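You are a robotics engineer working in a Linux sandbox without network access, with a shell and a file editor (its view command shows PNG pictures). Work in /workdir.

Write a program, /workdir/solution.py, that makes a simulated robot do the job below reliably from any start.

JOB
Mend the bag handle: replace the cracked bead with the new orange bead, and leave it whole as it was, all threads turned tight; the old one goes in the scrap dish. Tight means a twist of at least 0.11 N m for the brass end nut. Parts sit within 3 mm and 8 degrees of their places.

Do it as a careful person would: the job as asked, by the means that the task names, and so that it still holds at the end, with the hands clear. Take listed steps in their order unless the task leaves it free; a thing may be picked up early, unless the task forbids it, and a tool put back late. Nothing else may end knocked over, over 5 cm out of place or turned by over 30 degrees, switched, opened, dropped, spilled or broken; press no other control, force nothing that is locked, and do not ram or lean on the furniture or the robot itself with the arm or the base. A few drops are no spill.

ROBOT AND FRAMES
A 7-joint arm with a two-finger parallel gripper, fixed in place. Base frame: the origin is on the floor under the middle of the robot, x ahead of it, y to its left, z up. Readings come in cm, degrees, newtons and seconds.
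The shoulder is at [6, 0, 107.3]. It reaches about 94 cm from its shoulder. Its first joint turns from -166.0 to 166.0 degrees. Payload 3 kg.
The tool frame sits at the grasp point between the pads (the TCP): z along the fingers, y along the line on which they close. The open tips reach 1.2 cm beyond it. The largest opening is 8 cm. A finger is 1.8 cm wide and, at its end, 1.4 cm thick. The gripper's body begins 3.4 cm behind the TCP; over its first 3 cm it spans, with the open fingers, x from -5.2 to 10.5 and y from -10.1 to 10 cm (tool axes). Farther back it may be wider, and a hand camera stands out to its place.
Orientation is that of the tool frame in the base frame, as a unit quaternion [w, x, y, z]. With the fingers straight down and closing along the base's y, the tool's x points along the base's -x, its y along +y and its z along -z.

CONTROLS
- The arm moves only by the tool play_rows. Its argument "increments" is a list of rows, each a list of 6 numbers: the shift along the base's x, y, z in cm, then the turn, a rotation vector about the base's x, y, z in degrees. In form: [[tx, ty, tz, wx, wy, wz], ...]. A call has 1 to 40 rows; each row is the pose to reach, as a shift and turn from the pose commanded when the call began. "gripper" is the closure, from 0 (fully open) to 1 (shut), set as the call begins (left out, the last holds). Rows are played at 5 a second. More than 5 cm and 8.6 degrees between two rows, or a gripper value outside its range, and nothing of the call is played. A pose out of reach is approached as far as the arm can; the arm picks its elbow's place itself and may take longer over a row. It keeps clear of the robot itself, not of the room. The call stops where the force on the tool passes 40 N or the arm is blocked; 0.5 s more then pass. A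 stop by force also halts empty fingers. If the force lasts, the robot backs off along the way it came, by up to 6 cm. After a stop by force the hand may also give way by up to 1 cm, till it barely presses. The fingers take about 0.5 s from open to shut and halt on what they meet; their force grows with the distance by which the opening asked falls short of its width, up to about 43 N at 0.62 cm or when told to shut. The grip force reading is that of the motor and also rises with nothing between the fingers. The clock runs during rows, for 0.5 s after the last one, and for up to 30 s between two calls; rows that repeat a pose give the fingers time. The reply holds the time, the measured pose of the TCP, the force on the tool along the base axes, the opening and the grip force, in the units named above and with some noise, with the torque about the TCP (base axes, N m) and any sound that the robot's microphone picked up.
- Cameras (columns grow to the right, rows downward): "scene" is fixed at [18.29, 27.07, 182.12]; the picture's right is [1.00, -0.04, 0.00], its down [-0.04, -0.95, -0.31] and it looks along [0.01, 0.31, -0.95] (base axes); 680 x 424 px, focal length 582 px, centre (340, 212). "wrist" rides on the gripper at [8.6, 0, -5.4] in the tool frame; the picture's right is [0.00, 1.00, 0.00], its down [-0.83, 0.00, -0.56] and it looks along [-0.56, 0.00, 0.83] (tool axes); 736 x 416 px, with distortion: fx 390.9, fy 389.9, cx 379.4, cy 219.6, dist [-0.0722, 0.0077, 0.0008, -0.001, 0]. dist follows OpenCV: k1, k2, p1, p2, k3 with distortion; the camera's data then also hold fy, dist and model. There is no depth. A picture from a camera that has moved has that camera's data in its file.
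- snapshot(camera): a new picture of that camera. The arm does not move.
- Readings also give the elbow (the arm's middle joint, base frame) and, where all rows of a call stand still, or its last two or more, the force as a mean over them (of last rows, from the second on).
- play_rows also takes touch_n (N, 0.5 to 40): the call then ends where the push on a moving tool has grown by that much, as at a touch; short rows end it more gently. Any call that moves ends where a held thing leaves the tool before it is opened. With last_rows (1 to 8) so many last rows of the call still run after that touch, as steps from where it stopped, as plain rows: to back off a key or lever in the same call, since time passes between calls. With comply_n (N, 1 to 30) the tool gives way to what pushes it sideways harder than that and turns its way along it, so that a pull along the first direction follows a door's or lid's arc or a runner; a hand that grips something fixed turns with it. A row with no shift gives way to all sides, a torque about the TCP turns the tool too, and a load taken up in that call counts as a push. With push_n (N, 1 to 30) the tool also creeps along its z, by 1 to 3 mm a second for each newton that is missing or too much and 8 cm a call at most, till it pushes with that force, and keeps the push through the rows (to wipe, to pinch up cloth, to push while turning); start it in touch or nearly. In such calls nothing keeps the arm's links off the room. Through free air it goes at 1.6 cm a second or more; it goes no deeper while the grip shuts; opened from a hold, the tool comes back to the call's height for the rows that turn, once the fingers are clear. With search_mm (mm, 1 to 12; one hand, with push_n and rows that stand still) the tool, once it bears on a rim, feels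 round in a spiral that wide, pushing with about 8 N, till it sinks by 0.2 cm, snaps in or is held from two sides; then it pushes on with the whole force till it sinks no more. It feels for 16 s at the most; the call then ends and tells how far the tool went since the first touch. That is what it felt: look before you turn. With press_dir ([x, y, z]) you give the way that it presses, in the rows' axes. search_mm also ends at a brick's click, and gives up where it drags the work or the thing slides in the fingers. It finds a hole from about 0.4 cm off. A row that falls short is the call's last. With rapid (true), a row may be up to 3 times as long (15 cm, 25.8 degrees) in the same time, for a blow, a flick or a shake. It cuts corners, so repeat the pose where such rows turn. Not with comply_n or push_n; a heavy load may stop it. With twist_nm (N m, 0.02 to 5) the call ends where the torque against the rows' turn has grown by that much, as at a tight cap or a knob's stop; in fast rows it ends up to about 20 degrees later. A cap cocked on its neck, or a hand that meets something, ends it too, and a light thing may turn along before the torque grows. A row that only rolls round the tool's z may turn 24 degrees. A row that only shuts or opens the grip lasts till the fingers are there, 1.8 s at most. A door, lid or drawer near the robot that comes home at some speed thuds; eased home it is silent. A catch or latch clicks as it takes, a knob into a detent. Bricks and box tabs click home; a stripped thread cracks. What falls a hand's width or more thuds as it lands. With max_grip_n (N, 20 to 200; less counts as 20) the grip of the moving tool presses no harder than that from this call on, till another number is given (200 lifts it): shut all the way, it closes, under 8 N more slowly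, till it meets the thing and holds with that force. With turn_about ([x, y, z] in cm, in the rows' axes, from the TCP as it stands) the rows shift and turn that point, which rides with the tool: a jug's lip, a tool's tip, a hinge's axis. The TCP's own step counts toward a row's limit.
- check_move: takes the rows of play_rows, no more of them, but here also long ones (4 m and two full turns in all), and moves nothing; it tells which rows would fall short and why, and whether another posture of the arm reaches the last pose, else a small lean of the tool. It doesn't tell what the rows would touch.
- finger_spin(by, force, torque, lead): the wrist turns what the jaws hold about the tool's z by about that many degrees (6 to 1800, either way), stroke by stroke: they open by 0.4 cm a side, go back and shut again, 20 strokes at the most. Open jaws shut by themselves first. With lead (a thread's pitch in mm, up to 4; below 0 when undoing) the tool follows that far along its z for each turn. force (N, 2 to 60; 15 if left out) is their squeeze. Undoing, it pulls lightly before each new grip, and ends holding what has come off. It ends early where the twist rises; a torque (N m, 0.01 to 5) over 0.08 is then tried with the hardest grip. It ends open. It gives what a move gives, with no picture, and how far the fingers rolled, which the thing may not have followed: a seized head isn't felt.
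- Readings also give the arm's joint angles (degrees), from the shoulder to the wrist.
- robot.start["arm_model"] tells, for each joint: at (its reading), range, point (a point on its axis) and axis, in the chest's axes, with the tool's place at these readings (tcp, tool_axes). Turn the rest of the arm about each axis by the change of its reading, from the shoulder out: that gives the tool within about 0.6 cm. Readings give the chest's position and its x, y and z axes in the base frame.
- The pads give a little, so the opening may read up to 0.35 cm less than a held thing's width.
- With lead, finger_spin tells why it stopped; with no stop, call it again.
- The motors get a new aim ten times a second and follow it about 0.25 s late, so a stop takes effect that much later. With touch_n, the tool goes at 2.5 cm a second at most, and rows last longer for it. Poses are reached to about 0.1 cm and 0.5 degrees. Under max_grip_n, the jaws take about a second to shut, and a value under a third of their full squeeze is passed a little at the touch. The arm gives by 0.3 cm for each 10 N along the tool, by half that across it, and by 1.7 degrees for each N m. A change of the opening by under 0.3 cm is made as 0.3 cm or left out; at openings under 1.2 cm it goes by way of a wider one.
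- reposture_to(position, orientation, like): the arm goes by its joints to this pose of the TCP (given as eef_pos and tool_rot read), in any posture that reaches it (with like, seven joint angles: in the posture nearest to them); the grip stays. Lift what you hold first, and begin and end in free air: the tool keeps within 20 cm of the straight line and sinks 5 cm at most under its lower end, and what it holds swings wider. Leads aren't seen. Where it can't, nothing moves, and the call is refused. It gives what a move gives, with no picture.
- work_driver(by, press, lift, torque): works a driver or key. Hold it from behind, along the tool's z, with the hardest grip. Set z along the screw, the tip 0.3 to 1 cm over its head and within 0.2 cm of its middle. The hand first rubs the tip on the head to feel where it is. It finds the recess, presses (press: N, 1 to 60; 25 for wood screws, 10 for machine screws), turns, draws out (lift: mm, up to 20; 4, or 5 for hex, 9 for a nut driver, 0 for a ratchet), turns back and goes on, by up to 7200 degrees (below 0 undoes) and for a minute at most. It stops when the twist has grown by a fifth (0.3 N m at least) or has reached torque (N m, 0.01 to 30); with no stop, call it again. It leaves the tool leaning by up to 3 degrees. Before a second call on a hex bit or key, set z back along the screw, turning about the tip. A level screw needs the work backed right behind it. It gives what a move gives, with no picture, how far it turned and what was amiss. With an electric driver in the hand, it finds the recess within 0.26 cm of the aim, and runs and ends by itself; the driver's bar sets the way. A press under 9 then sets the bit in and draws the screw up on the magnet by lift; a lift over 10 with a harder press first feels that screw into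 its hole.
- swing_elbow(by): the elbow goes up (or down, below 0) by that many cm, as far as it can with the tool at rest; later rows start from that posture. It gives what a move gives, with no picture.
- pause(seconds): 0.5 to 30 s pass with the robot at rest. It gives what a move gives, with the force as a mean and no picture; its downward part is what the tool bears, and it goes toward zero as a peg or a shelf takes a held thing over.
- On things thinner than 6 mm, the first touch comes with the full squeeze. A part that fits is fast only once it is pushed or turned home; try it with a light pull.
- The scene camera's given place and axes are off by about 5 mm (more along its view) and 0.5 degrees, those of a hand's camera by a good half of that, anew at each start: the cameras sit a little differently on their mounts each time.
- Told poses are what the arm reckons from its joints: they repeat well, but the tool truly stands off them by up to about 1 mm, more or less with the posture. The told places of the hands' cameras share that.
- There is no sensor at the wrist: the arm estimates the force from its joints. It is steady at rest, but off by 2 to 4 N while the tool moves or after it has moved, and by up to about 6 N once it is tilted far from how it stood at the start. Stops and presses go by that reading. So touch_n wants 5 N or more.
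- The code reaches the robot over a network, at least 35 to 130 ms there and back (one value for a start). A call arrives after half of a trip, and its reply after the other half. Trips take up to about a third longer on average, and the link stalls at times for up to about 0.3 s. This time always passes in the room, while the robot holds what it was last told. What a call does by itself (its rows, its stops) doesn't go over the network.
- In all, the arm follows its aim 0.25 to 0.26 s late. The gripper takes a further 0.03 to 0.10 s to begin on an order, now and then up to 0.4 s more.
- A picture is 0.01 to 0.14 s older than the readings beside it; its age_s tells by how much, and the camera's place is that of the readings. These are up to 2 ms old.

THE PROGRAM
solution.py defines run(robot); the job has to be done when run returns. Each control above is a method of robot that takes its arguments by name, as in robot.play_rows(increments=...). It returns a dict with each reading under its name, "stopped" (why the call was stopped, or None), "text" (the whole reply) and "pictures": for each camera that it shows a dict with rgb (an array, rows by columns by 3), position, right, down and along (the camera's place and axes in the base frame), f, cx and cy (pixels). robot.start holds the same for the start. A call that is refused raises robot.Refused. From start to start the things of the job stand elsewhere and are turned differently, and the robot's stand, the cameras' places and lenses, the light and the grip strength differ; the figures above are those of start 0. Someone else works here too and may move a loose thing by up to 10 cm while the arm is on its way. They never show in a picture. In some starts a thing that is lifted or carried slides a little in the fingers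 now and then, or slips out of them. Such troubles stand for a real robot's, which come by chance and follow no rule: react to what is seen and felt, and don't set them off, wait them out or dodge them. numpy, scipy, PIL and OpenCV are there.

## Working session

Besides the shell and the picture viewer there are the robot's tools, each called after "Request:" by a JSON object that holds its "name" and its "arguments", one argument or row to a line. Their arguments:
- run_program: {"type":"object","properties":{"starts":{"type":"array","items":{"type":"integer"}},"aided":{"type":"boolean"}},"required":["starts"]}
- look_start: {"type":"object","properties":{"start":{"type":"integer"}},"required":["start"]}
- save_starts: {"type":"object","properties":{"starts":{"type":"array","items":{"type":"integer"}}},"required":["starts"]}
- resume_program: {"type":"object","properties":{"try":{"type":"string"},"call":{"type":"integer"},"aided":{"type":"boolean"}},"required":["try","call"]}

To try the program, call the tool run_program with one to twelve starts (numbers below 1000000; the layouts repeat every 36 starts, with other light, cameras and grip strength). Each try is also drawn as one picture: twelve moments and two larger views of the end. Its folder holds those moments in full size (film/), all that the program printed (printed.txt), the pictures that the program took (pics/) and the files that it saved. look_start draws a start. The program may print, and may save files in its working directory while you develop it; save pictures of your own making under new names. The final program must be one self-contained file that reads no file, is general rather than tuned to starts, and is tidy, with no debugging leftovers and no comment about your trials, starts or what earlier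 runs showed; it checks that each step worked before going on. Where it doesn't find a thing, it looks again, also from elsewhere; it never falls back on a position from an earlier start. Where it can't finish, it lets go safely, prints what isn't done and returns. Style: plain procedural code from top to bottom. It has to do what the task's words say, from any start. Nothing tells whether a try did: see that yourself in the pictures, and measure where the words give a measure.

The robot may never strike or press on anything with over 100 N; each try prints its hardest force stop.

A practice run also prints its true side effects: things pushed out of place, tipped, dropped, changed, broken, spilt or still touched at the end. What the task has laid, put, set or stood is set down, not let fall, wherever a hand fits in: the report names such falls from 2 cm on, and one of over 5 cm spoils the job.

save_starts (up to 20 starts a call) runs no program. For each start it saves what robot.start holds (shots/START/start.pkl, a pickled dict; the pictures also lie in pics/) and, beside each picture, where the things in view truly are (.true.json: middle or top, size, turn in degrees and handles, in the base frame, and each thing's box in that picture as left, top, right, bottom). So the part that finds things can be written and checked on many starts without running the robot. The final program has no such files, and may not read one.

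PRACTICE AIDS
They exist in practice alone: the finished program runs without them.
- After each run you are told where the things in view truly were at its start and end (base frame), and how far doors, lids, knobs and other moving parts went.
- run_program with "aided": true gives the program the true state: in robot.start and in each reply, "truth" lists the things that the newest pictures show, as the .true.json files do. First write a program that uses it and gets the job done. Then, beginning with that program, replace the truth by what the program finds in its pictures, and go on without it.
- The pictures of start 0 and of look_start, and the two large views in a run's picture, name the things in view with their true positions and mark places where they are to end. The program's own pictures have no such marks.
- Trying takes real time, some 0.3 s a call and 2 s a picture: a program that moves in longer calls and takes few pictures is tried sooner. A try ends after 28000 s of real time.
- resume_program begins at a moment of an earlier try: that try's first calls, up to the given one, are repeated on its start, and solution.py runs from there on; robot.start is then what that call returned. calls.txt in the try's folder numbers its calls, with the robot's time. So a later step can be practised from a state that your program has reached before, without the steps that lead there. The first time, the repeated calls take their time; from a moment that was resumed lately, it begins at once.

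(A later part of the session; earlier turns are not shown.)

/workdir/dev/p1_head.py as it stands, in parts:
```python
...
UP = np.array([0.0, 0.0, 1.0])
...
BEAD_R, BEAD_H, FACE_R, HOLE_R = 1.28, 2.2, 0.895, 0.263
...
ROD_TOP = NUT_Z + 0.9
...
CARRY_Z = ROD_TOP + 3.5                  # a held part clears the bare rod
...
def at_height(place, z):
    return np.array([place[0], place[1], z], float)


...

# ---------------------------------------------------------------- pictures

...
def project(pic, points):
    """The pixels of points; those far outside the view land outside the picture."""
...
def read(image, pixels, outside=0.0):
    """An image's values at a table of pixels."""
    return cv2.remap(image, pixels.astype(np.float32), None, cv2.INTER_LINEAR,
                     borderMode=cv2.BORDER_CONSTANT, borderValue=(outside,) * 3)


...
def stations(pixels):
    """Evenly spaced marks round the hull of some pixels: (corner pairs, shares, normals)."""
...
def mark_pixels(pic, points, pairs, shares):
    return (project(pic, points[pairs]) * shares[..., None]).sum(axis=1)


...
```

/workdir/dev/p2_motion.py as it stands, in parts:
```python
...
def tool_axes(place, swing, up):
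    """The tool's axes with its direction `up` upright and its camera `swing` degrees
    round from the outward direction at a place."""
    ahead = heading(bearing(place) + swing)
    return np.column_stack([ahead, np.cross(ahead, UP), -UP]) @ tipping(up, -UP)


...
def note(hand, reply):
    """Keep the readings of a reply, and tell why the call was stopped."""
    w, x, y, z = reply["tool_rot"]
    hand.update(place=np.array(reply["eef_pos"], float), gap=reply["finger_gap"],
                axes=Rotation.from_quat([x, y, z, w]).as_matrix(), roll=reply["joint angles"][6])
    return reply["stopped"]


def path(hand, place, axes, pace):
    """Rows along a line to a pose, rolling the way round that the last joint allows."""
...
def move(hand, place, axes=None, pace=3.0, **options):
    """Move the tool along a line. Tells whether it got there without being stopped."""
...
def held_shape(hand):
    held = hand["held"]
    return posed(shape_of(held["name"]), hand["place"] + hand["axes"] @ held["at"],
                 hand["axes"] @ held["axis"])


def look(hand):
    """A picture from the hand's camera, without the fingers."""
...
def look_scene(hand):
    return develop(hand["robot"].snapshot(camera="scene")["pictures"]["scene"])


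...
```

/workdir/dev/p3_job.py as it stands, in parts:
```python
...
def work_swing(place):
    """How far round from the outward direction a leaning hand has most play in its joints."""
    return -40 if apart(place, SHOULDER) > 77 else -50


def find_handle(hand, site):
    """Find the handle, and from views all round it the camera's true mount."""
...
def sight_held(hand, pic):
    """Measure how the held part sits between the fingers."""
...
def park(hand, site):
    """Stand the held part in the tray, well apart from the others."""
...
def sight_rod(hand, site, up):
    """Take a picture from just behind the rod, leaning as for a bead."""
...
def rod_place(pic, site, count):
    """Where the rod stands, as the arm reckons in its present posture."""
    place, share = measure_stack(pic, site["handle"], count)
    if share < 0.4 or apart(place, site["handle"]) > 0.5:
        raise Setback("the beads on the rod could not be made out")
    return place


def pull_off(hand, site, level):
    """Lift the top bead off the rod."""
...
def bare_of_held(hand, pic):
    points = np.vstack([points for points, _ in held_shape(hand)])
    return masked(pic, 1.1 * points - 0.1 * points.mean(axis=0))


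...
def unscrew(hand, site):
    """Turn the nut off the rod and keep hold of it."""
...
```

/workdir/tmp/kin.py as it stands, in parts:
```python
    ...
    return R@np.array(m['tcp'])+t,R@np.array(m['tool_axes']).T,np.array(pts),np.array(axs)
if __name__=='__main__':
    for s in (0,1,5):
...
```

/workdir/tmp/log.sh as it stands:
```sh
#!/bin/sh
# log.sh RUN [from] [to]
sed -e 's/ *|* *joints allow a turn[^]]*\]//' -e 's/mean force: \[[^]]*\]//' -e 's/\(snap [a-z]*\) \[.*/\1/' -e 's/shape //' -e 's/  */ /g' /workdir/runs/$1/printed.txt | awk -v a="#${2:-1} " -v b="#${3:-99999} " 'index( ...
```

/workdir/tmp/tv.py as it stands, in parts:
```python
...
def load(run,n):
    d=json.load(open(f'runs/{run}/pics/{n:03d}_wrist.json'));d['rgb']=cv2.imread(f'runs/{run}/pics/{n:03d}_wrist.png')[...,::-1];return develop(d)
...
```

View /workdir/runs/016_start0/film.png

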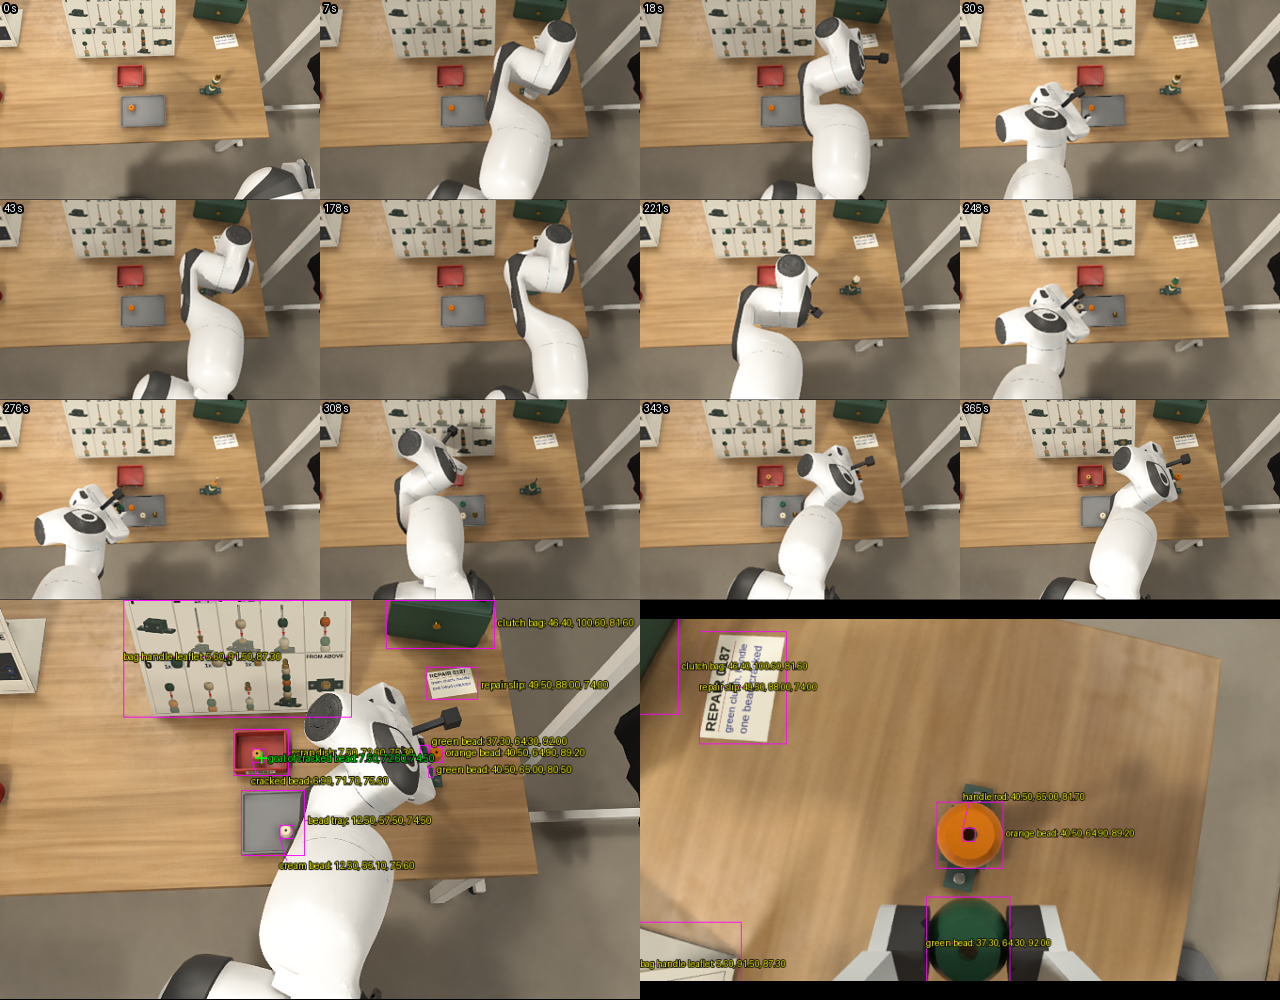

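```bash
cd /workdir; python3 - <<'E'
import cv2,numpy as np
a=cv2.imread('runs/016_start0/pics/125_wrist.png')[150:416,250:520];b=cv2.imread('runs/016_start0/pics/105_wrist.png')[150:416,250:520];c=cv2.imread('runs/016_start1/pics/034_wrist.png')[150:416,250:520]
cv2.imwrite('tmp/c.png',cv2.resize(np.hstack([b,a,c]),None,fx=2.3,fy=2.3,interpolation=cv2.INTER_CUBIC))
E
ls runs/016_start0 runs/016_start0/pics | head -30; grep -n "^ *#1[01][0-9] \|^ *#12" runs/016_start0/printed.txt | grep -n "109\|110" | cut -c1-900; tmp/log.sh 016_start1 12 31
```

```text
runs/016_start0:
cal.pkl
calls.txt
film
film.png
pics
printed.txt
solution.py
state.pkl

runs/016_start0/pics:
000_scene.json
000_scene.png
000_wrist.json
000_wrist.png
001_scene.json
001_scene.png
003_wrist.json
003_wrist.png
006_wrist.json
006_wrist.png
010_wrist.json
010_wrist.png
012_wrist.json
012_wrist.png
015_wrist.json
015_wrist.png
017_wrist.json
017_wrist.png
018_scene.json
11:244:  #109 play_r 7 {'touch_n': 7} t342 [40.15 64.9  90.11] F [0.  0.6 0.1] gap 2.28 q [ 70  37  -5  97 -67  36 -72] STOP stopped in row 7: the force on the tool changed by as much as was asked; the commanded pose now lies on the row's line, as far along as the tool got joints allow a turn about the tool's z of: [260.0, -140.0] | stopped in row 7: the force on the tool changed by as much as was asked; the commanded pose now lies on the row's line, as far along as the tool got
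12:245:  #110 play_r 18 {'touch_n': 12} t343 [40.16 64.92 90.11] F [-0.5 -2.2  1.3] gap 2.28 q [ 70  37  -4  97 -67  36 -72] STOP stopped in row 3: the force on the tool changed by as much as was asked; the commanded pose now lies on the row's line, as far along as the tool got joints allow a turn about the tool's z of: [260.0, -140.0] | stopped in row 3: the force on the tool changed by as much as was asked; the commanded pose now lies on the row's line, as far along as the tool got
 #12 snap wrist
 #13 play_r 19 t22 [34.55 58.35 95.15] F [-0.7 -0.2 -0.2] gap 8.0 q [ 59 25 6 103 -3 53 2]
 #14 snap wrist
 = calibrate [{}, {}, {}, {}, {}, {}] [35.39 60.03 74. ] -> [[35.54 59.91 73.98], [-0.25 0.06 0.61 -0.14 -0.11 -0. ], 0.86]
> find_box tray 
 #15 snap scene
 = spot_box tray [35.54 59.91 73.98] 55 -> [[ 6.74 52.11 74. ], 0, 0.89]
 #16 play_r 18 t27 [10. 50.1 94.79] F [ 1.4 0.3 -1.9] gap 8.0 q [ 73 7 22 131 -43 57 -52]
 #17 play_r 8 t29 [ 0.31 46.9 94.57] F [ 0.5 -1.1 -1. ] gap 8.0 q [ 78 -3 28 147 -73 41 -53]
 #18 snap wrist
 = spot_box tray [ 6.74 52.11 74. ] 30 -> [[ 7.34 52.31 74. ], 0, 0.92]
 = spot_box dish [ 6.74 52.11 74. ] 30 -> [[15.14 65.31 74. ], -4, 0.57]
 = take_stock [ 6.74 52.11 74. ] -> {'tray', 'dish'}
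= find_box -> {}
> find_part orange 
 #19 play_r 2 t30 [ 1.01 47.22 94.6 ] F [ 0.4 -0.9 -1.8] gap 8.0 q [ 77 -3 28 146 -73 41 -53]
 #20 snap wrist
 = spot_box tray [ 7.34 52.31 74. ] 30 -> [[ 7.34 52.31 74. ], 0, 0.92]
 = spot_box dish [ 7.34 52.31 74. ] 30 -> [[15.14 65.31 74. ], -4, 0.62]
 = take_stock [ 7.34 52.31 74. ] -> {'tray', 'dish'}
 = spot_parts orange [ 7.34 52.31 74. ] 25 -> [[ 2.94 53.51 75.5 ]]
 = measure_part [ 2.94 53.51 75.6 ] [0. 0. 1.] [1, 0.02, 0.10] -> [[ 2.95 53.35 75.6 ], [0. 0. 1.], 0.78]
= find_part -> [ 2.95 53.35 75.6 ]
> unscrew 
 #21 play_r 2 {'gripper': 0.575} t32 [ 1. 47.21 94.59] F [ 0.7 -0.9 -1.7] gap 3.4 q [ 77 -3 28 146 -73 41 -53] 
 #22 play_r 18 t36 [25.9 56.36 93.89] F [-0.2 0.6 -0.5] gap 3.4 q [ 62 23 11 106 -13 63 -27]
 #23 play_r 9 t38 [35.53 59.98 93.6 ] F [-0.6 0.2 -0.4] gap 3.4 q [59 29 5 98 -3 53 2]
 #24 play_r 4 t40 [35.5 59.91 91.2 ] F [-1.6 -0.5 1.1] gap 3.4 q [59 31 5 99 -3 50 2]
 #25 play_r 4 t41 [35.56 59.9 89.67] F [-0.6 0.5 0.2] gap 3.4 q [ 59 32 5 100 -4 48 2]
 #26 finger {'by': -1800, 'lead': -0.8, 'force': 15} t105 [35.46 60.11 90.01] F [-0.2 0.1 -0.7] gap 3.1 q [ 20 46 52 97 -42 57 -196] | fingers rolled: -940.0 | strokes: 6
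 #27 finger {'by': -1800, 'lead': -0.8, 'force': 15} t174 [35.45 60.13 90.43] F [-0.4 1.5 -0.9] gap 3.08 q [ 19 47 55 97 -43 59 -196] | fingers rolled: -900.0 | strokes: 6
 #28 finger {'by': -1800, 'lead': -0.8, 'force': 15} t203 [35.46 60.01 91.01] F [ 0.4 -0.2 -2.8] gap 1.88 q [ 19 47 55 97 -43 60 -196] STOP it has come off its thread and is still held fingers rolled: -360.0 | strokes: 3 | stopped: it has come off its thread a
 #29 play_r 3 {'gripper': 1.0, 'max_grip_n': 25} t205 [35.46 60.01 90.99] F [ 0.4 -0.3 -2.7] gap 1.86 q [ 19 47 55 97 -43 60 -196] 
 = grip nut [35.44 60.03 89.56] -> None
 held [ 0. -0. 1.43] axis lean 0.9 side -0.5
 #30 play_r 4 t206 [35.53 59.99 92.71] F [ 1.2 -0.1 -0.7] gap 1.86 q [ 18 46 56 97 -42 61 -196]
 #31 swing_ {'by': 20} t207 [35.47 60.04 92.66] F [ 1.4 -0.1 -0.3] gap 1.86 q [ 36 34 32 98 -20 54 -208] out of reach, approached as far as the arm can: row 1[ WARN:0@0.008] global loadsave.cpp:275 findDecoder imread_('runs/016_start0/pics/125_wrist.png'): can't open/read file: check file path/integrity
Traceback (most recent call last):
  File "<stdin>", line 2, in <module>
TypeError: 'NoneType' object is not subscriptable
```

View /workdir/tmp/c.png

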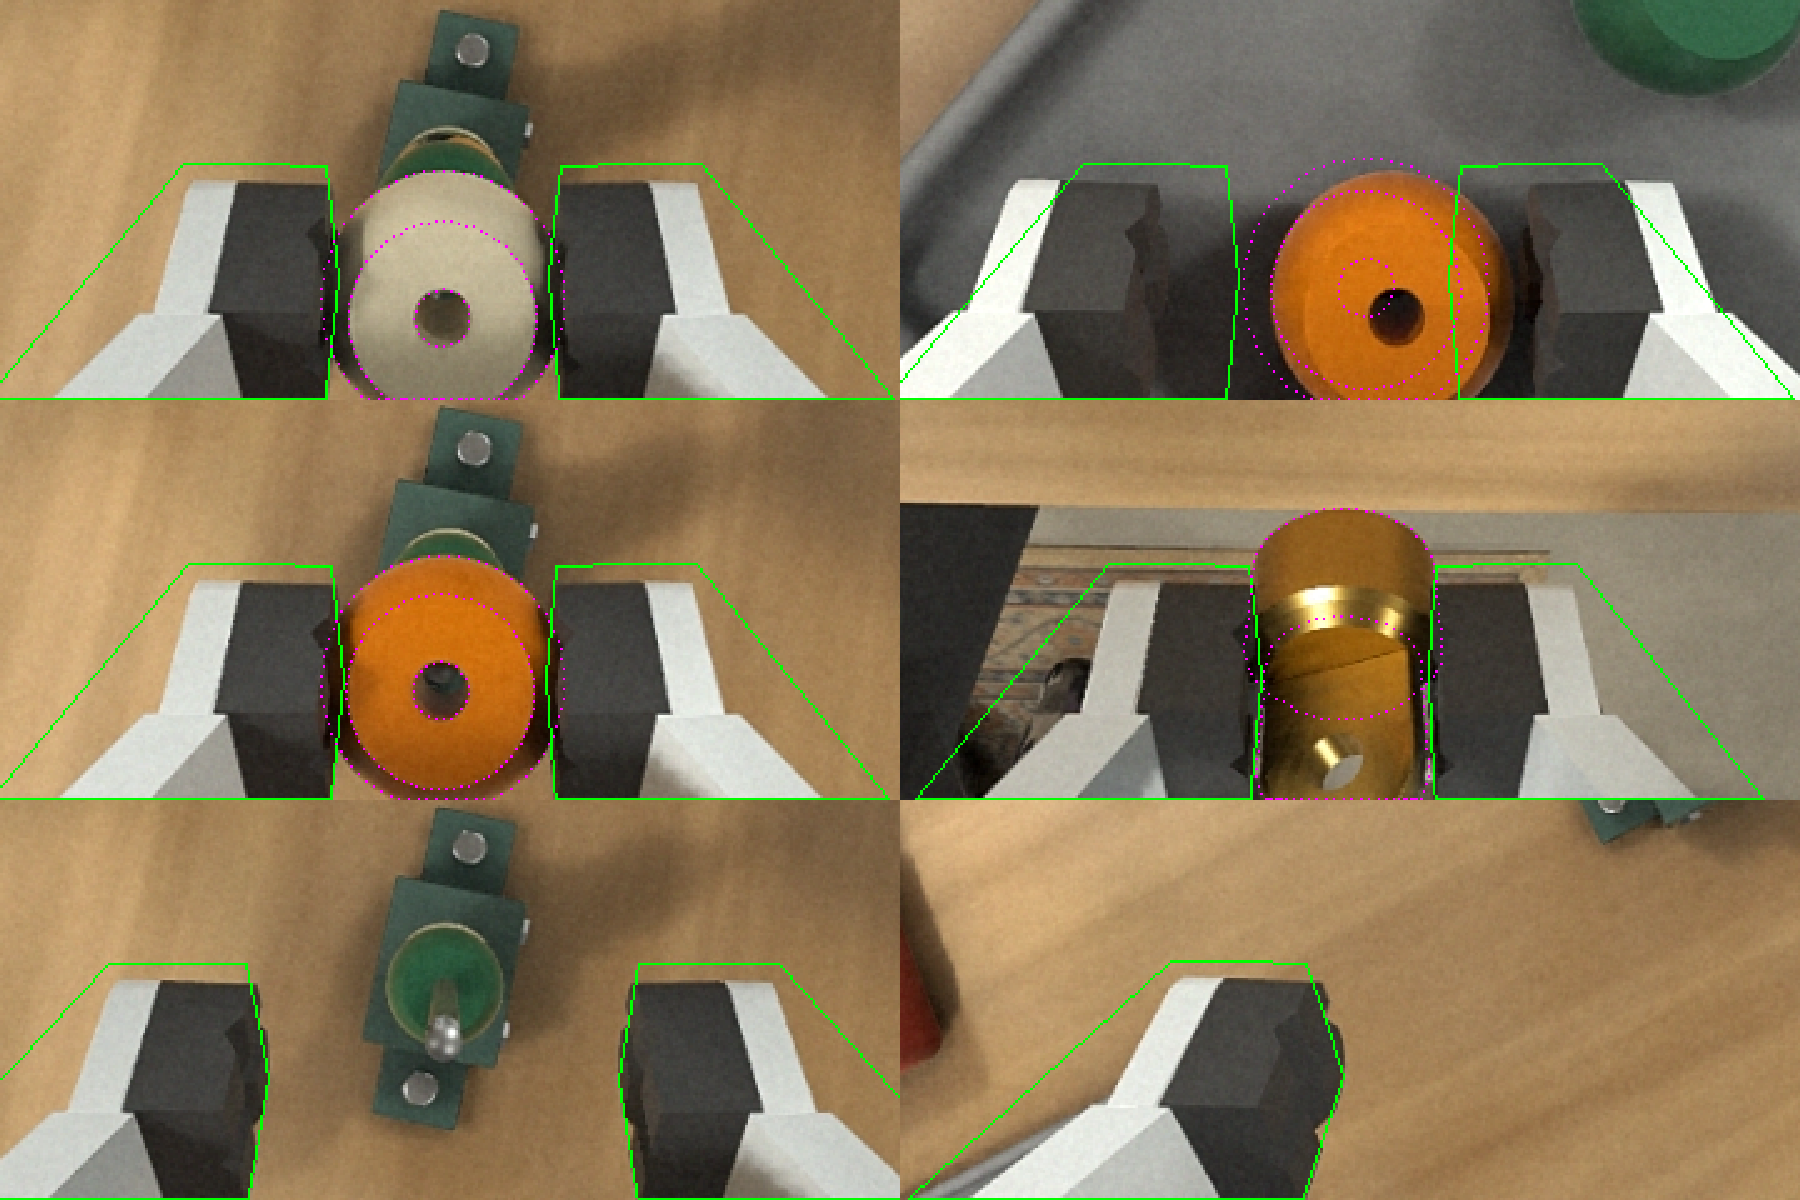

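```bash
cd /workdir; cat > tmp/dv.py <<'E'
import sys,glob,json,pickle,cv2,numpy as np,re,time
exec(open('/workdir/dev/p1_head.py').read()+open('/workdir/dev/p2_motion.py').read()+open('/workdir/dev/p3_job.py').read())
np.set_printoptions(precision=3,suppress=True,linewidth=200)
_C={}
def files(run):
    if run not in _C:
        calls=[int(m) for m in re.findall(r'#(\d+) snap',open(f'/workdir/runs/{run}/printed.txt').read())]
        fs=[f for f in sorted(glob.glob(f'/workdir/runs/{run}/pics/*.png')) if '/000_' not in f]
        _C[run]=dict(zip(calls,fs[len(fs)-len(calls):])),pickle.load(open(f'/workdir/runs/{run}/state.pkl','rb'))
    return _C[run]
def rawpic(run,n):
    f=files(run)[0][n];d=json.load(open(f[:-3]+'json'));d['rgb']=cv2.imread(f)[...,::-1];return d
def get(run,n):
    "-> pic, hand, site as the program had them"
    hand,site=files(run)[1][n];hand=dict(hand)
    class R:
        def snapshot(s,camera): return {'pictures':{camera:rawpic(run,n)}}
    hand['robot']=R()
    return (look(hand) if 'wrist' in files(run)[0][n] else look_scene(hand)),hand,site
def draw(pic,shape=(),k=3,half=(70,70),mid=None,label=''):
    if mid is None:
        px=np.vstack([project(pic,p) for p,_ in shape]);mid=(px.min(0)+px.max(0))/2
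    c=np.array(mid);half=np.array(half)
    M=np.float32([[k,0,(half[0]-c[0])*k],[0,k,(half[1]-c[1])*k]])
    im=cv2.warpAffine(np.ascontiguousarray(pic['rgb'][...,::-1]).astype(np.uint8),M,tuple(int(2*h*k) for h in half),flags=cv2.INTER_CUBIC)
    for p,kind in shape:
        a,b,_=stations(project(pic,p))
        for u in mark_pixels(pic,p,a,b): cv2.circle(im,tuple(int(v) for v in np.round((u-c+half)*k*16)),12,(255,0,255) if kind!='cover' else (255,255,0),-1,cv2.LINE_AA,4)
    cv2.putText(im,str(label),(3,14),0,.45,(0,255,255),1);return im
def full(run,n,k=.7):
    im=cv2.resize(cv2.imread(files(run)[0][n]),(int(736*k),int(416*k)),interpolation=cv2.INTER_AREA);cv2.putText(im,f'{run[4:]} #{n}',(3,14),0,.45,(0,255,255),1);return im
def sheet(L,cols,name='/workdir/tmp/c.png'):
    L=list(L)
    while len(L)%cols:L.append(np.zeros_like(L[0]))
    cv2.imwrite(name,np.vstack([np.hstack(L[i:i+cols]) for i in range(0,len(L),cols)]))
if __name__=='__main__':
    run=sys.argv[1];ns=[int(a) for a in sys.argv[2:]];sheet([full(run,n,.8 if len(ns)>4 else 1) for n in ns],2 if len(ns)<=4 else 3)
E
python3 - <<'E'
import sys;sys.path.insert(0,'tmp')
from dv import *
L=[]
for run,n in (('016_start0',105),('016_start0',125),('016_start1',34)):
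    p,h,s=get(run,n);L.append(draw(p,held_shape(h),k=2.4,half=(125,125),mid=(379,291)))
sheet(L,3)
E
```

```text
(no output)
```

View /workdir/tmp/c.png

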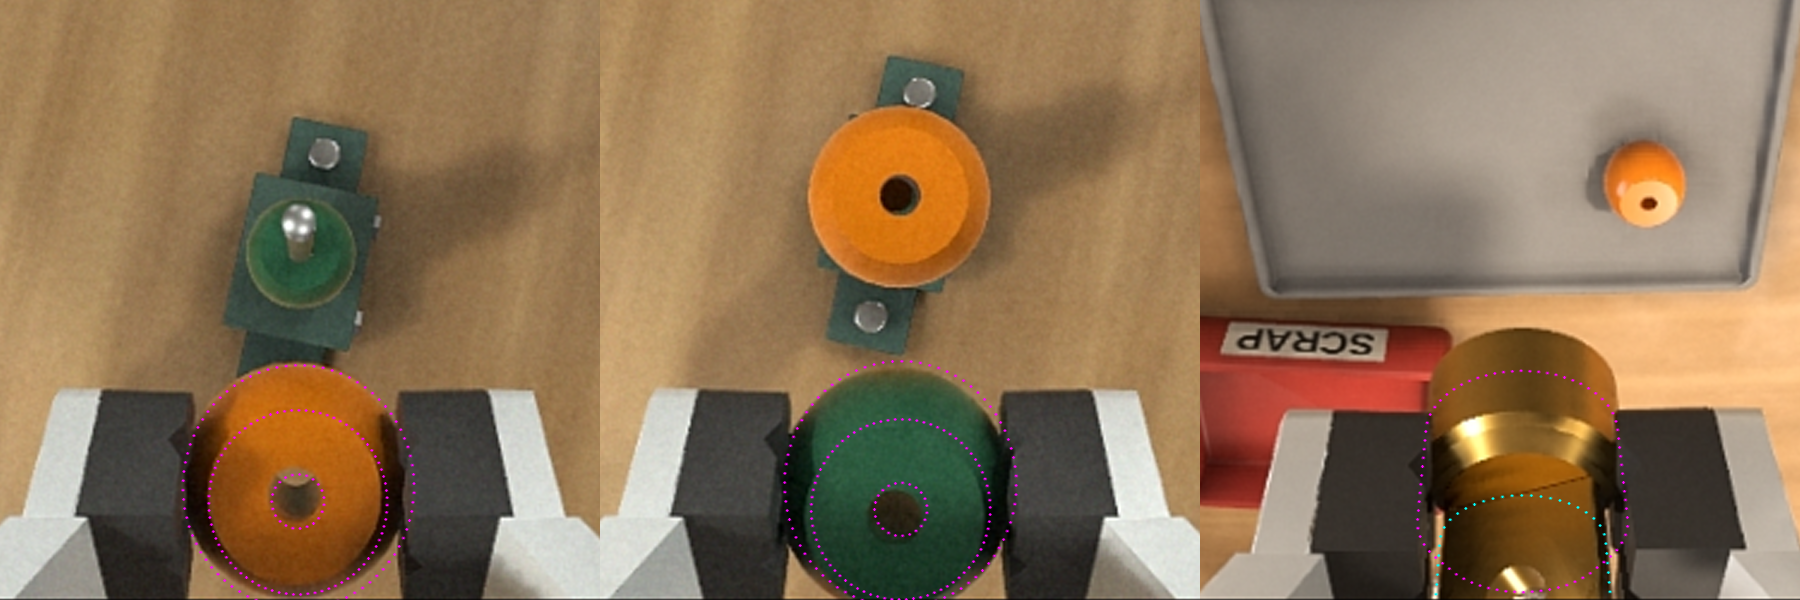

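```bash
cd /workdir; grep -E "#(99|105|125|51|68|85|34) snap" runs/016_start0/printed.txt | cut -c1-700; python3 - <<'E'
import json,glob
for s in (1,5,17):
  for t in json.load(open(f'/workdir/shots/{s}/pics/000_scene.true.json'))['things']:
    if 'rod' in t['name'] or 'leaflet' in t['name'] or 'jig' in t['name'] or 'dish' in t['name']: print(s,t)
E
cat runs/009_start0/printed.txt | cut -c1-250 | head -40
```

```text
    #34 snap wrist [('cream b', [40.5, 65.0, 78.3], 0), ('green b', [40.5, 65.0, 80.5], 0), ('orange ', [8.0, 58.5, 75.6], 0), ('green b', [40.5, 65.0, 84.9], 0), ('cream b', [40.5, 65.0, 87.1], 0), ('handle ', [40.5, 65.0, 81.7], 0), ('brass e', [11.4, 48.6, 94.4], 1), ('cracked', [40.5, 65.0, 82.7], 0), ('scrap d', [7.5, 72.5, 74.5], None), ('bead tr', [12.5, 57.5, 74.5], 0), ('scrap d', [7.5, 72.5, 75.3], 0), ('bag han', [5.6, 91.5, 87.3], 0)]
    #51 snap wrist [('orange ', [8.0, 58.5, 75.6], 0), ('cream b', [5.9, 53.4, 93.9], 1), ('brass e', [17.3, 55.5, 76.1], 0), ('scrap d', [7.5, 72.5, 74.5], None), ('bead tr', [12.5, 57.5, 74.5], 0), ('scrap d', [7.5, 72.5, 75.3], 0), ('bag han', [5.6, 91.5, 87.3], 0)]
    #68 snap wrist [('orange ', [8.0, 58.5, 75.6], 0), ('green b', [6.0, 53.1, 94.1], 1), ('cream b', [12.5, 55.1, 75.6], 0), ('brass e', [17.3, 55.5, 76.1], 0), ('scrap d', [7.5, 72.5, 74.5], None), ('bead tr', [12.5, 57.5, 74.5], 0), ('scrap d', [7.5, 72.5, 75.3], 0), ('bag han', [5.6, 91.5, 87.3], 0)]
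    #85 snap wrist [('orange ', [8.0, 58.5, 75.6], 0), ('green b', [12.4, 59.9, 75.6], 0), ('cream b', [12.5, 55.1, 75.6], 0), ('brass e', [17.3, 55.5, 76.1], 0), ('cracked', [1.4, 67.6, 94.0], 0), ('scrap d', [7.5, 72.5, 74.5], None), ('scrap d', [7.5, 72.5, 75.3], 0), ('bead tr', [12.5, 57.5, 74.5], 0), ('bag han', [5.6, 91.5, 87.3], 0)]
  #99 snap wrist [('orange ', [8.0, 58.5, 75.6], 0), ('green b', [12.4, 59.9, 75.6], 0), ('cream b', [12.5, 55.1, 75.6], 0), ('brass e', [17.3, 55.5, 76.1], 0), ('cracked', [6.9, 71.7, 75.6], 0), ('scrap d', [7.5, 72.6, 74.5], None), ('bead tr', [12.5, 57.5, 74.5], 0), ('scrap d', [7.5, 72.6, 75.3], 0), ('bag han', [5.6, 91.5, 87.3], 0)]
  #105 snap wrist [('green b', [40.5, 65.0, 80.5], 0), ('orange ', [37.4, 64.4, 91.6], 1), ('handle ', [40.5, 65.0, 81.7], 0), ('scrap d', [7.5, 72.6, 74.5], None), ('bead tr', [12.5, 57.5, 74.5], 0), ('repair ', [49.5, 88.0, 74.0], 0), ('scrap d', [7.5, 72.6, 75.3], 0), ('clutch ', [46.4, 100.6, 81.6], 0), ('bag han', [5.6, 91.5, 87.3], 0)]
  #125 snap wrist [('green b', [40.5, 65.0, 80.5], 0), ('orange ', [40.5, 64.9, 89.2], 0), ('green b', [37.3, 64.3, 92.0], 0), ('handle ', [40.5, 65.0, 81.7], 0), ('scrap d', [7.5, 72.6, 74.5], None), ('bead tr', [12.5, 57.5, 74.5], 0), ('repair ', [49.5, 88.0, 74.0], 0), ('scrap d', [7.5, 72.6, 75.3], 0), ('clutch ', [46.4, 100.6, 81.6], 0), ('bag han', [5.6, 91.5, 87.3], 0)]
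1 {'name': 'handle rod', 'centre': [35.5, 60.0, 81.7], 'size': [2.1, 2.1, 14.6], 'yaw': 0.0, 'tilt': 0, 'foot_top_z': [74.4, 89.1]}
1 {'name': 'scrap dish', 'top': [15.5, 65.4, 74.5], 'size': [9.6, 7.6], 'yaw': -5.0}
5 {'name': 'handle rod', 'centre': [45.5, 55.0, 81.7], 'size': [2.1, 2.1, 14.6], 'yaw': 0.0, 'tilt': 0, 'foot_top_z': [74.4, 89.1], 'box': [378, 229, 390, 235]}
5 {'name': 'scrap dish', 'top': [33.9, 56.0, 74.5], 'size': [9.6, 7.6], 'yaw': -81.0}
5 {'name': 'scrap dish', 'centre': [33.9, 56.0, 75.3], 'size': [11.0, 9.0, 2.6], 'yaw': -81.0, 'tilt': 0, 'foot_top_z': [74.0, 76.6], 'box': [321, 248, 393, 298]}
17 {'name': 'handle rod', 'centre': [40.5, 65.0, 81.7], 'size': [2.1, 2.1, 14.6], 'yaw': 0.0, 'tilt': 0, 'foot_top_z': [74.4, 89.1]}
17 {'name': 'scrap dish', 'top': [7.5, 72.5, 74.5], 'size': [9.6, 7.6], 'yaw': 0.0}
OFFSET 0 0
go t 328.1 p [40.2, 64.99, 91.21] F [0.7, -1.7, 0.3] T [0.32, 0.1, 0.07] gap 0.0 22.5 q [73.2, 36.5, -7.9, 97.2, -63.0, 36.1, -74.3] stop None []
    err [ 0.   0.4 -0.9] mm [-0.22 -0.32 -0.3 ]
joints allow a turn about the tool's z of: [260.0, -130.0] | stopped in row 7: the force on the tool changed by as much as was asked; the commanded pose now lies on the row's line, as far along as the tool got
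go t 330.1 p [40.18, 64.98, 90.48] F [-0.1, -2.1, -0.5] T [0.22, -0.06, 0.17] gap 0.0 22.5 q [73.0, 37.1, -7.9, 97.2, -63.5, 35.1, -73.7] stop stopped in row 7: the force on the tool changed by as much as was asked; the commanded pose now lies on the
    err [-0.2  0.3 21.8] mm [-0.03  0.07  0.05]
   TRUTH [('orange bead', [8.4, 57.7, 75.6], -1.0, 0)]
go t 331.4 p [40.18, 64.99, 91.22] F [-0.4, -1.1, -2.4] T [0.21, -0.22, -0.11] gap 0.0 22.0 q [72.8, 36.3, -7.6, 97.4, -63.0, 35.5, -74.5] stop None []
    err [ 0.   0.1 -0.8] mm [-0.03  0.07  0.05]
OFFSET 0.1 0
go t 332.4 p [40.33, 64.94, 91.35] F [0.3, -1.9, -1.5] T [0.17, -0.13, -0.04] gap 0.0 22.5 q [72.7, 36.2, -7.6, 97.5, -63.0, 35.5, -74.7] stop None []
    err [ 0.3 -0.1  0.5] mm [-0.03  0.07  0.05]
joints allow a turn about the tool's z of: [260.0, -140.0] | stopped in row 8: the force on the tool changed by as much as was asked; the commanded pose now lies on the row's line, as far along as the tool got
go t 334.7 p [40.44, 64.92, 90.36] F [1.5, -1.5, 0.1] T [0.16, -0.01, 0.14] gap 0.0 21.8 q [72.8, 37.3, -7.9, 97.1, -63.8, 35.0, -73.4] stop stopped in row 8: the force on the tool changed by as much as was asked; the commanded pose now lies on the r
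    err [ 1.4 -0.3 20.6] mm [ 0.02  0.07 -0.06]
   TRUTH [('orange bead', [8.4, 57.7, 75.6], -1.0, 0)]
go t 336.0 p [40.28, 64.89, 91.27] F [-0.3, -1.3, -2.7] T [0.16, -0.13, -0.16] gap 0.0 22.9 q [72.6, 36.2, -7.5, 97.6, -63.3, 35.5, -74.3] stop None []
    err [-1.6 -0.3 -0.3] mm [ 0.02  0.07 -0.06]
OFFSET -0.1 0
go t 336.9 p [40.11, 64.99, 91.26] F [-0.3, -2.0, -1.7] T [0.26, -0.15, 0.01] gap 0.0 22.7 q [72.8, 36.2, -7.5, 97.5, -63.2, 35.7, -74.2] stop None []
    err [ 0.1  0.4 -0.4] mm [ 0.02  0.07 -0.06]
joints allow a turn about the tool's z of: [260.0, -140.0] | stopped in row 7: the force on the tool changed by as much as was asked; the commanded pose now lies on the row's line, as far along as the tool got
go t 338.9 p [40.11, 65.02, 90.49] F [0.6, -3.0, -0.3] T [0.35, 0.07, 0.27] gap 0.0 22.2 q [73.1, 37.2, -7.8, 97.2, -64.3, 35.5, -72.9] stop stopped in row 7: the force on the tool changed by as much as was asked; the commanded pose now lies on the r
    err [ 0.1  0.7 21.9] mm [ 0.08 -0.54 -0.06]
   TRUTH [('orange bead', [8.4, 57.7, 75.6], -1.0, 0)]
go t 340.3 p [40.09, 64.98, 91.24] F [0.3, -1.1, -2.4] T [0.23, -0.09, -0.17] gap 0.0 22.4 q [72.7, 36.2, -7.3, 97.5, -63.4, 35.7, -74.1] stop None []
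    err [-0.2 -0.4 -0.6] mm [ 0.03 -0.03 -0.06]
OFFSET 0 0.1
go t 341.3 p [40.19, 65.06, 91.31] F [0.7, -0.8, -1.5] T [0.15, -0.03, -0.15] gap 0.0 22.3 q [72.5, 36.3, -7.3, 97.2, -63.2, 35.8, -74.4] stop None []
    err [-0.1  0.1  0.1] mm [ 0.03 -0.03 -0.06]
joints allow a turn about the tool's z of: [260.0, -130.0] | stopped in row 7: the force on the tool changed by as much as was asked; the commanded pose now lies on the row's line, as far along as the tool got
go t 343.4 p [40.18, 65.09, 90.47] F [0.7, -0.7, -0.4] T [0.15, -0.04, 0.15] gap 0.0 22.5 q [72.6, 37.2, -7.4, 97.0, -63.7, 35.4, -73.6] stop stopped in row 7: the force on the tool changed by as much as was asked; the commanded pose now lies on the 
    err [-0.2  0.4 21.7] mm [ 0.03 -0.03 -0.06]
   TRUTH [('orange bead', [8.4, 57.7, 75.6], -1.0, 0)]
go t 344.8 p [40.19, 64.95, 91.28] F [0.2, -1.2, -1.1] T [0.21, -0.01, -0.04] gap 0.0 22.2 q [72.4, 36.2, -7.2, 97.4, -63.4, 35.8, -74.2] stop None []
    err [ 0.1 -1.4 -0.2] mm [ 0.03 -0.03 -0.06]
OFFSET 0 -0.1
go t 345.8 p [40.23, 64.91, 91.31] F [0.8, -1.4, -1.9] T [0.24, 0.09, 0.1] gap 0.0 22.8 q [72.1, 36.0, -7.0, 97.7, -63.3, 35.3, -74.7] stop None []
    err [0.3 0.6 0.1] mm [0.07 0.33 0.34]
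joints allow a turn about the tool's z of: [260.0, -130.0] | stopped in row 7: the force on the tool changed by as much as was asked; the commanded pose now lies on the row's line, as far along as the tool got
```

```bash
cd /workdir; cat > dev/e1.py <<'E'


def run(robot):
    hand = {"robot": robot, "held": None, "mount": np.zeros(6), "table": None}
    site = {"loose": {}}
    note(hand, robot.start)
    find_handle(hand, site)
    unscrew(hand, site)
    hand["held"]["at"][2] += 0.4
    park(hand, site)
    pull_off(hand, site, 4)
    def rel(d, n, **k):
        return note(hand, robot.play_rows(increments=[[*(np.array(d) * min(1, (i + 1) / n)), 0, 0, 0] for i in range(n + 1)], **k))
    for mode in ("plain", "search", "comply"):
      for dx, dy in ((0, 0), (.05, 0), (-.05, 0), (0, .05), (0, -.05), (.1, 0), (-.1, 0), (0, .1), (0, -.1), (.15, .1), (-.1, -.15)):
        pic = sight_rod(hand, site, hand["held"]["axis"])
        sight_held(hand, pic)
        rod = rod_place(bare_of_held(hand, pic), site, 4)
        axes = tool_axes(rod, work_swing(rod), hand["held"]["axis"])
        offset = axes @ hand["held"]["at"]
        tip = at_height(rod, ROD_TOP + BEAD_H / 2) - offset + (dx, dy, 0)
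        def where(tag):
            b = hand["place"] + hand["axes"] @ hand["held"]["at"] - hand["axes"] @ hand["held"]["axis"] * 1.1
            print("RES", mode, dx, dy, tag, "off mm", (b - rod)[:2] * 10, "bottom %.2f" % b[2], "tilt", np.degrees((hand["axes"] @ hand["held"]["axis"])[:2]))
            return b[2]
        move(hand, tip + 1.4 * UP, axes, pace=1.0); where("a")
        rel(np.r_[0.5 * (tip - hand["place"])[:2], -1.1], 3); where("b")
        if mode == "plain":
            rel((0, 0, -2.2), 9, touch_n=7)
        elif mode == "comply":
            rel((0, 0, -2.2), 9, touch_n=10, comply_n=2)
        else:
            rel((0, 0, -2.2), 9, touch_n=6)
            if where("c") > 87.6:
                note(hand, robot.play_rows(increments=[[0] * 6] * 3, push_n=8, search_mm=2, press_dir=[0, 0, -1]))
        where("end")
        rel((0, 0, CARRY_Z - hand["place"][2]), 8)
E
cat > mkx.sh <<'E'
#!/bin/sh
cd /workdir; cat dev/p1_head.py dev/p2_motion.py dev/p3_job.py dev/$1.py dev/p4_debug.py > solution.py; python3 -c "import solution"
E
chmod +x mkx.sh; ./mkx.sh e1
```

```text
(no output)
```

Request:
{"name": "run_program", "arguments": {
  "starts": [1],
  "aided": true
}}

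```text
start 1: the program ran to its end; ended at 556 s after 250 calls; force stops 0; side effects: handle bead is still touched; picture: runs/017_start1/film.png
truly, at the start (base frame, cm): cream bead middle [35.5, 60.0, 78.3], turned 0.0 degrees; green bead middle [35.5, 60.0, 80.5], turned 0.0 degrees; orange bead middle [3.0, 53.5, 75.6], turned 0.0 degrees; green bead middle [35.5, 60.0, 84.9], turned 0.0 degrees; cream bead middle [35.5, 60.0, 87.1], turned 0.0 degrees; handle rod middle [35.5, 60.0, 81.7], turned 0.0 degrees; brass end nut middle [35.5, 60.0, 89.8], turned 0.0 degrees; cracked bead middle [35.5, 60.0, 82.7], turned 0.0 degrees; scrap dish top [15.5, 65.4, 74.5], turned -5.0 degrees; bead tray middle [7.5, 52.5, 74.5], turned 0.0 degrees
truly, at the end (base frame, cm): cream bead middle [35.5, 60.0, 78.3], turned 0.0 degrees; green bead middle [35.5, 60.0, 80.5], turned 0.0 degrees; orange bead middle [3.0, 53.5, 75.6], turned 0.0 degrees; green bead middle [35.5, 60.0, 84.9], turned 0.0 degrees; cream bead middle [35.3, 59.8, 92.0], turned -7.0 degrees; brass end nut middle [12.6, 54.9, 76.1], turned -105.0 degrees; cracked bead middle [35.5, 60.0, 82.7], turned 0.0 degrees; scrap dish top [15.5, 65.4, 74.5], turned -5.0 degrees; scrap dish middle [15.5, 65.4, 75.3], turned -5.0 degrees; repair slip middle [44.5, 83.0, 74.0], turned 7.0 degrees; bead tray middle [7.5, 52.5, 74.5], turned 0.0 degrees; clutch bag middle [41.4, 95.6, 81.6], turned -12.0 degrees
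ose now lies on the row's line, as far along as the tool got joints allow a turn about the tool's z of: [180.0, -140.0] | stopped in row 10: the force on the tool changed by as much as was asked; the commanded pose now lies on the row's line, as far along as the tool got
RES comply 0.15 0.1 end off mm [0.76 0.97] bottom 88.01 tilt [ 0.37 -0.26]
#244 play_r 9  t548 [35.21 60.06 92.55] F [ 0.4 -1.2 -2.6] gap 2.3 q [ 52  26  18 112 -78  42 -66]  joints allow a turn about the tool's z of: [180.0, -140.0]
#245 play_r 3  t549 [32.24 59.12 92.69] F [ 1.7 -0.9 -1.9] gap 2.3 q [ 54  24  19 115 -78  44 -63]  joints allow a turn about the tool's z of: [180.0, -140.0]
#246 snap wrist [('orange ', [3.0, 53.5, 75.6], 0), ('green b', [35.5, 60.0, 84.9], 0), ('cream b', [32.5, 59.1, 92.1], 1), ('handle ', [35.5, 60.0, 81.7], 0), ('scrap d', [15.5, 65.4, 74.5], None), ('scrap d', [15.5, 65.4, 75.3], 0), ('bead tr', [7.5, 52.5, 74.5], 0), ('repair ', [44.5, 83.0, 74.0], 0), ('clutch ', [41.4, 95.6, 81.6], 0), ('bag han', [2.6, 91.5, 87.3], 0)]
> sight_held  
  = measure_part shape [32.54 59.04 92.03] [-0. -0.  1.] [0.30, 0.30, 8] -> [[32.52 59.08 92.02], [-0. -0.  1.], 0.81]
  held [-0.28  0.11  0.66] axis lean 44.2 side 0.1
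= measure_stack [35.55 59.92 73.97] 4 -> [[35.4  59.92 73.97], 0.74]
#247 play_r 4  t551 [35.04 59.8  92.21] F [ 0.6 -1.6 -2.5] gap 2.3 q [ 52  26  18 112 -79  43 -65]  joints allow a turn about the tool's z of: [180.0, -140.0]
RES comply -0.1 -0.15 a off mm [-0.78 -1.59] bottom 90.44 tilt [-0.06 -0.11]
#248 play_r 4  t552 [35.03 59.8  91.11] F [ 2.3 -1.4 -1.5] gap 2.3 q [ 53  28  18 112 -80  43 -63]  joints allow a turn about the tool's z of: [180.0, -140.0]
RES comply -0.1 -0.15 b off mm [-0.88 -1.59] bottom 89.34 tilt [-0.06 -0.11]
#249 play_r 10 {'touch_n': 10, 'comply_n': 2} t554 [35.01 59.82 90.77] F [ 2.1 -1.  -0.7] gap 2.3 q [ 53  28  18 112 -81  43 -62] STOP stopped in row 5: the force on the tool changed by as much as was asked; the commanded pose now lies on the row's line, as far along as the tool got joints allow a turn about the tool's z of: [180.0, -140.0] | stopped in row 5: the force on the tool changed by as much as was asked; the commanded pose now lies on the row's line, as far along as the tool got
RES comply -0.1 -0.15 end off mm [-1.   -1.34] bottom 89.00 tilt [-0.29 -0.29]
#250 play_r 9  t556 [35.05 59.83 92.6 ] F [ 2.  -1.5 -2.6] gap 2.3 q [ 52  26  18 112 -79  43 -65]  joints allow a turn about the tool's z of: [180.0, -140.0]
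```

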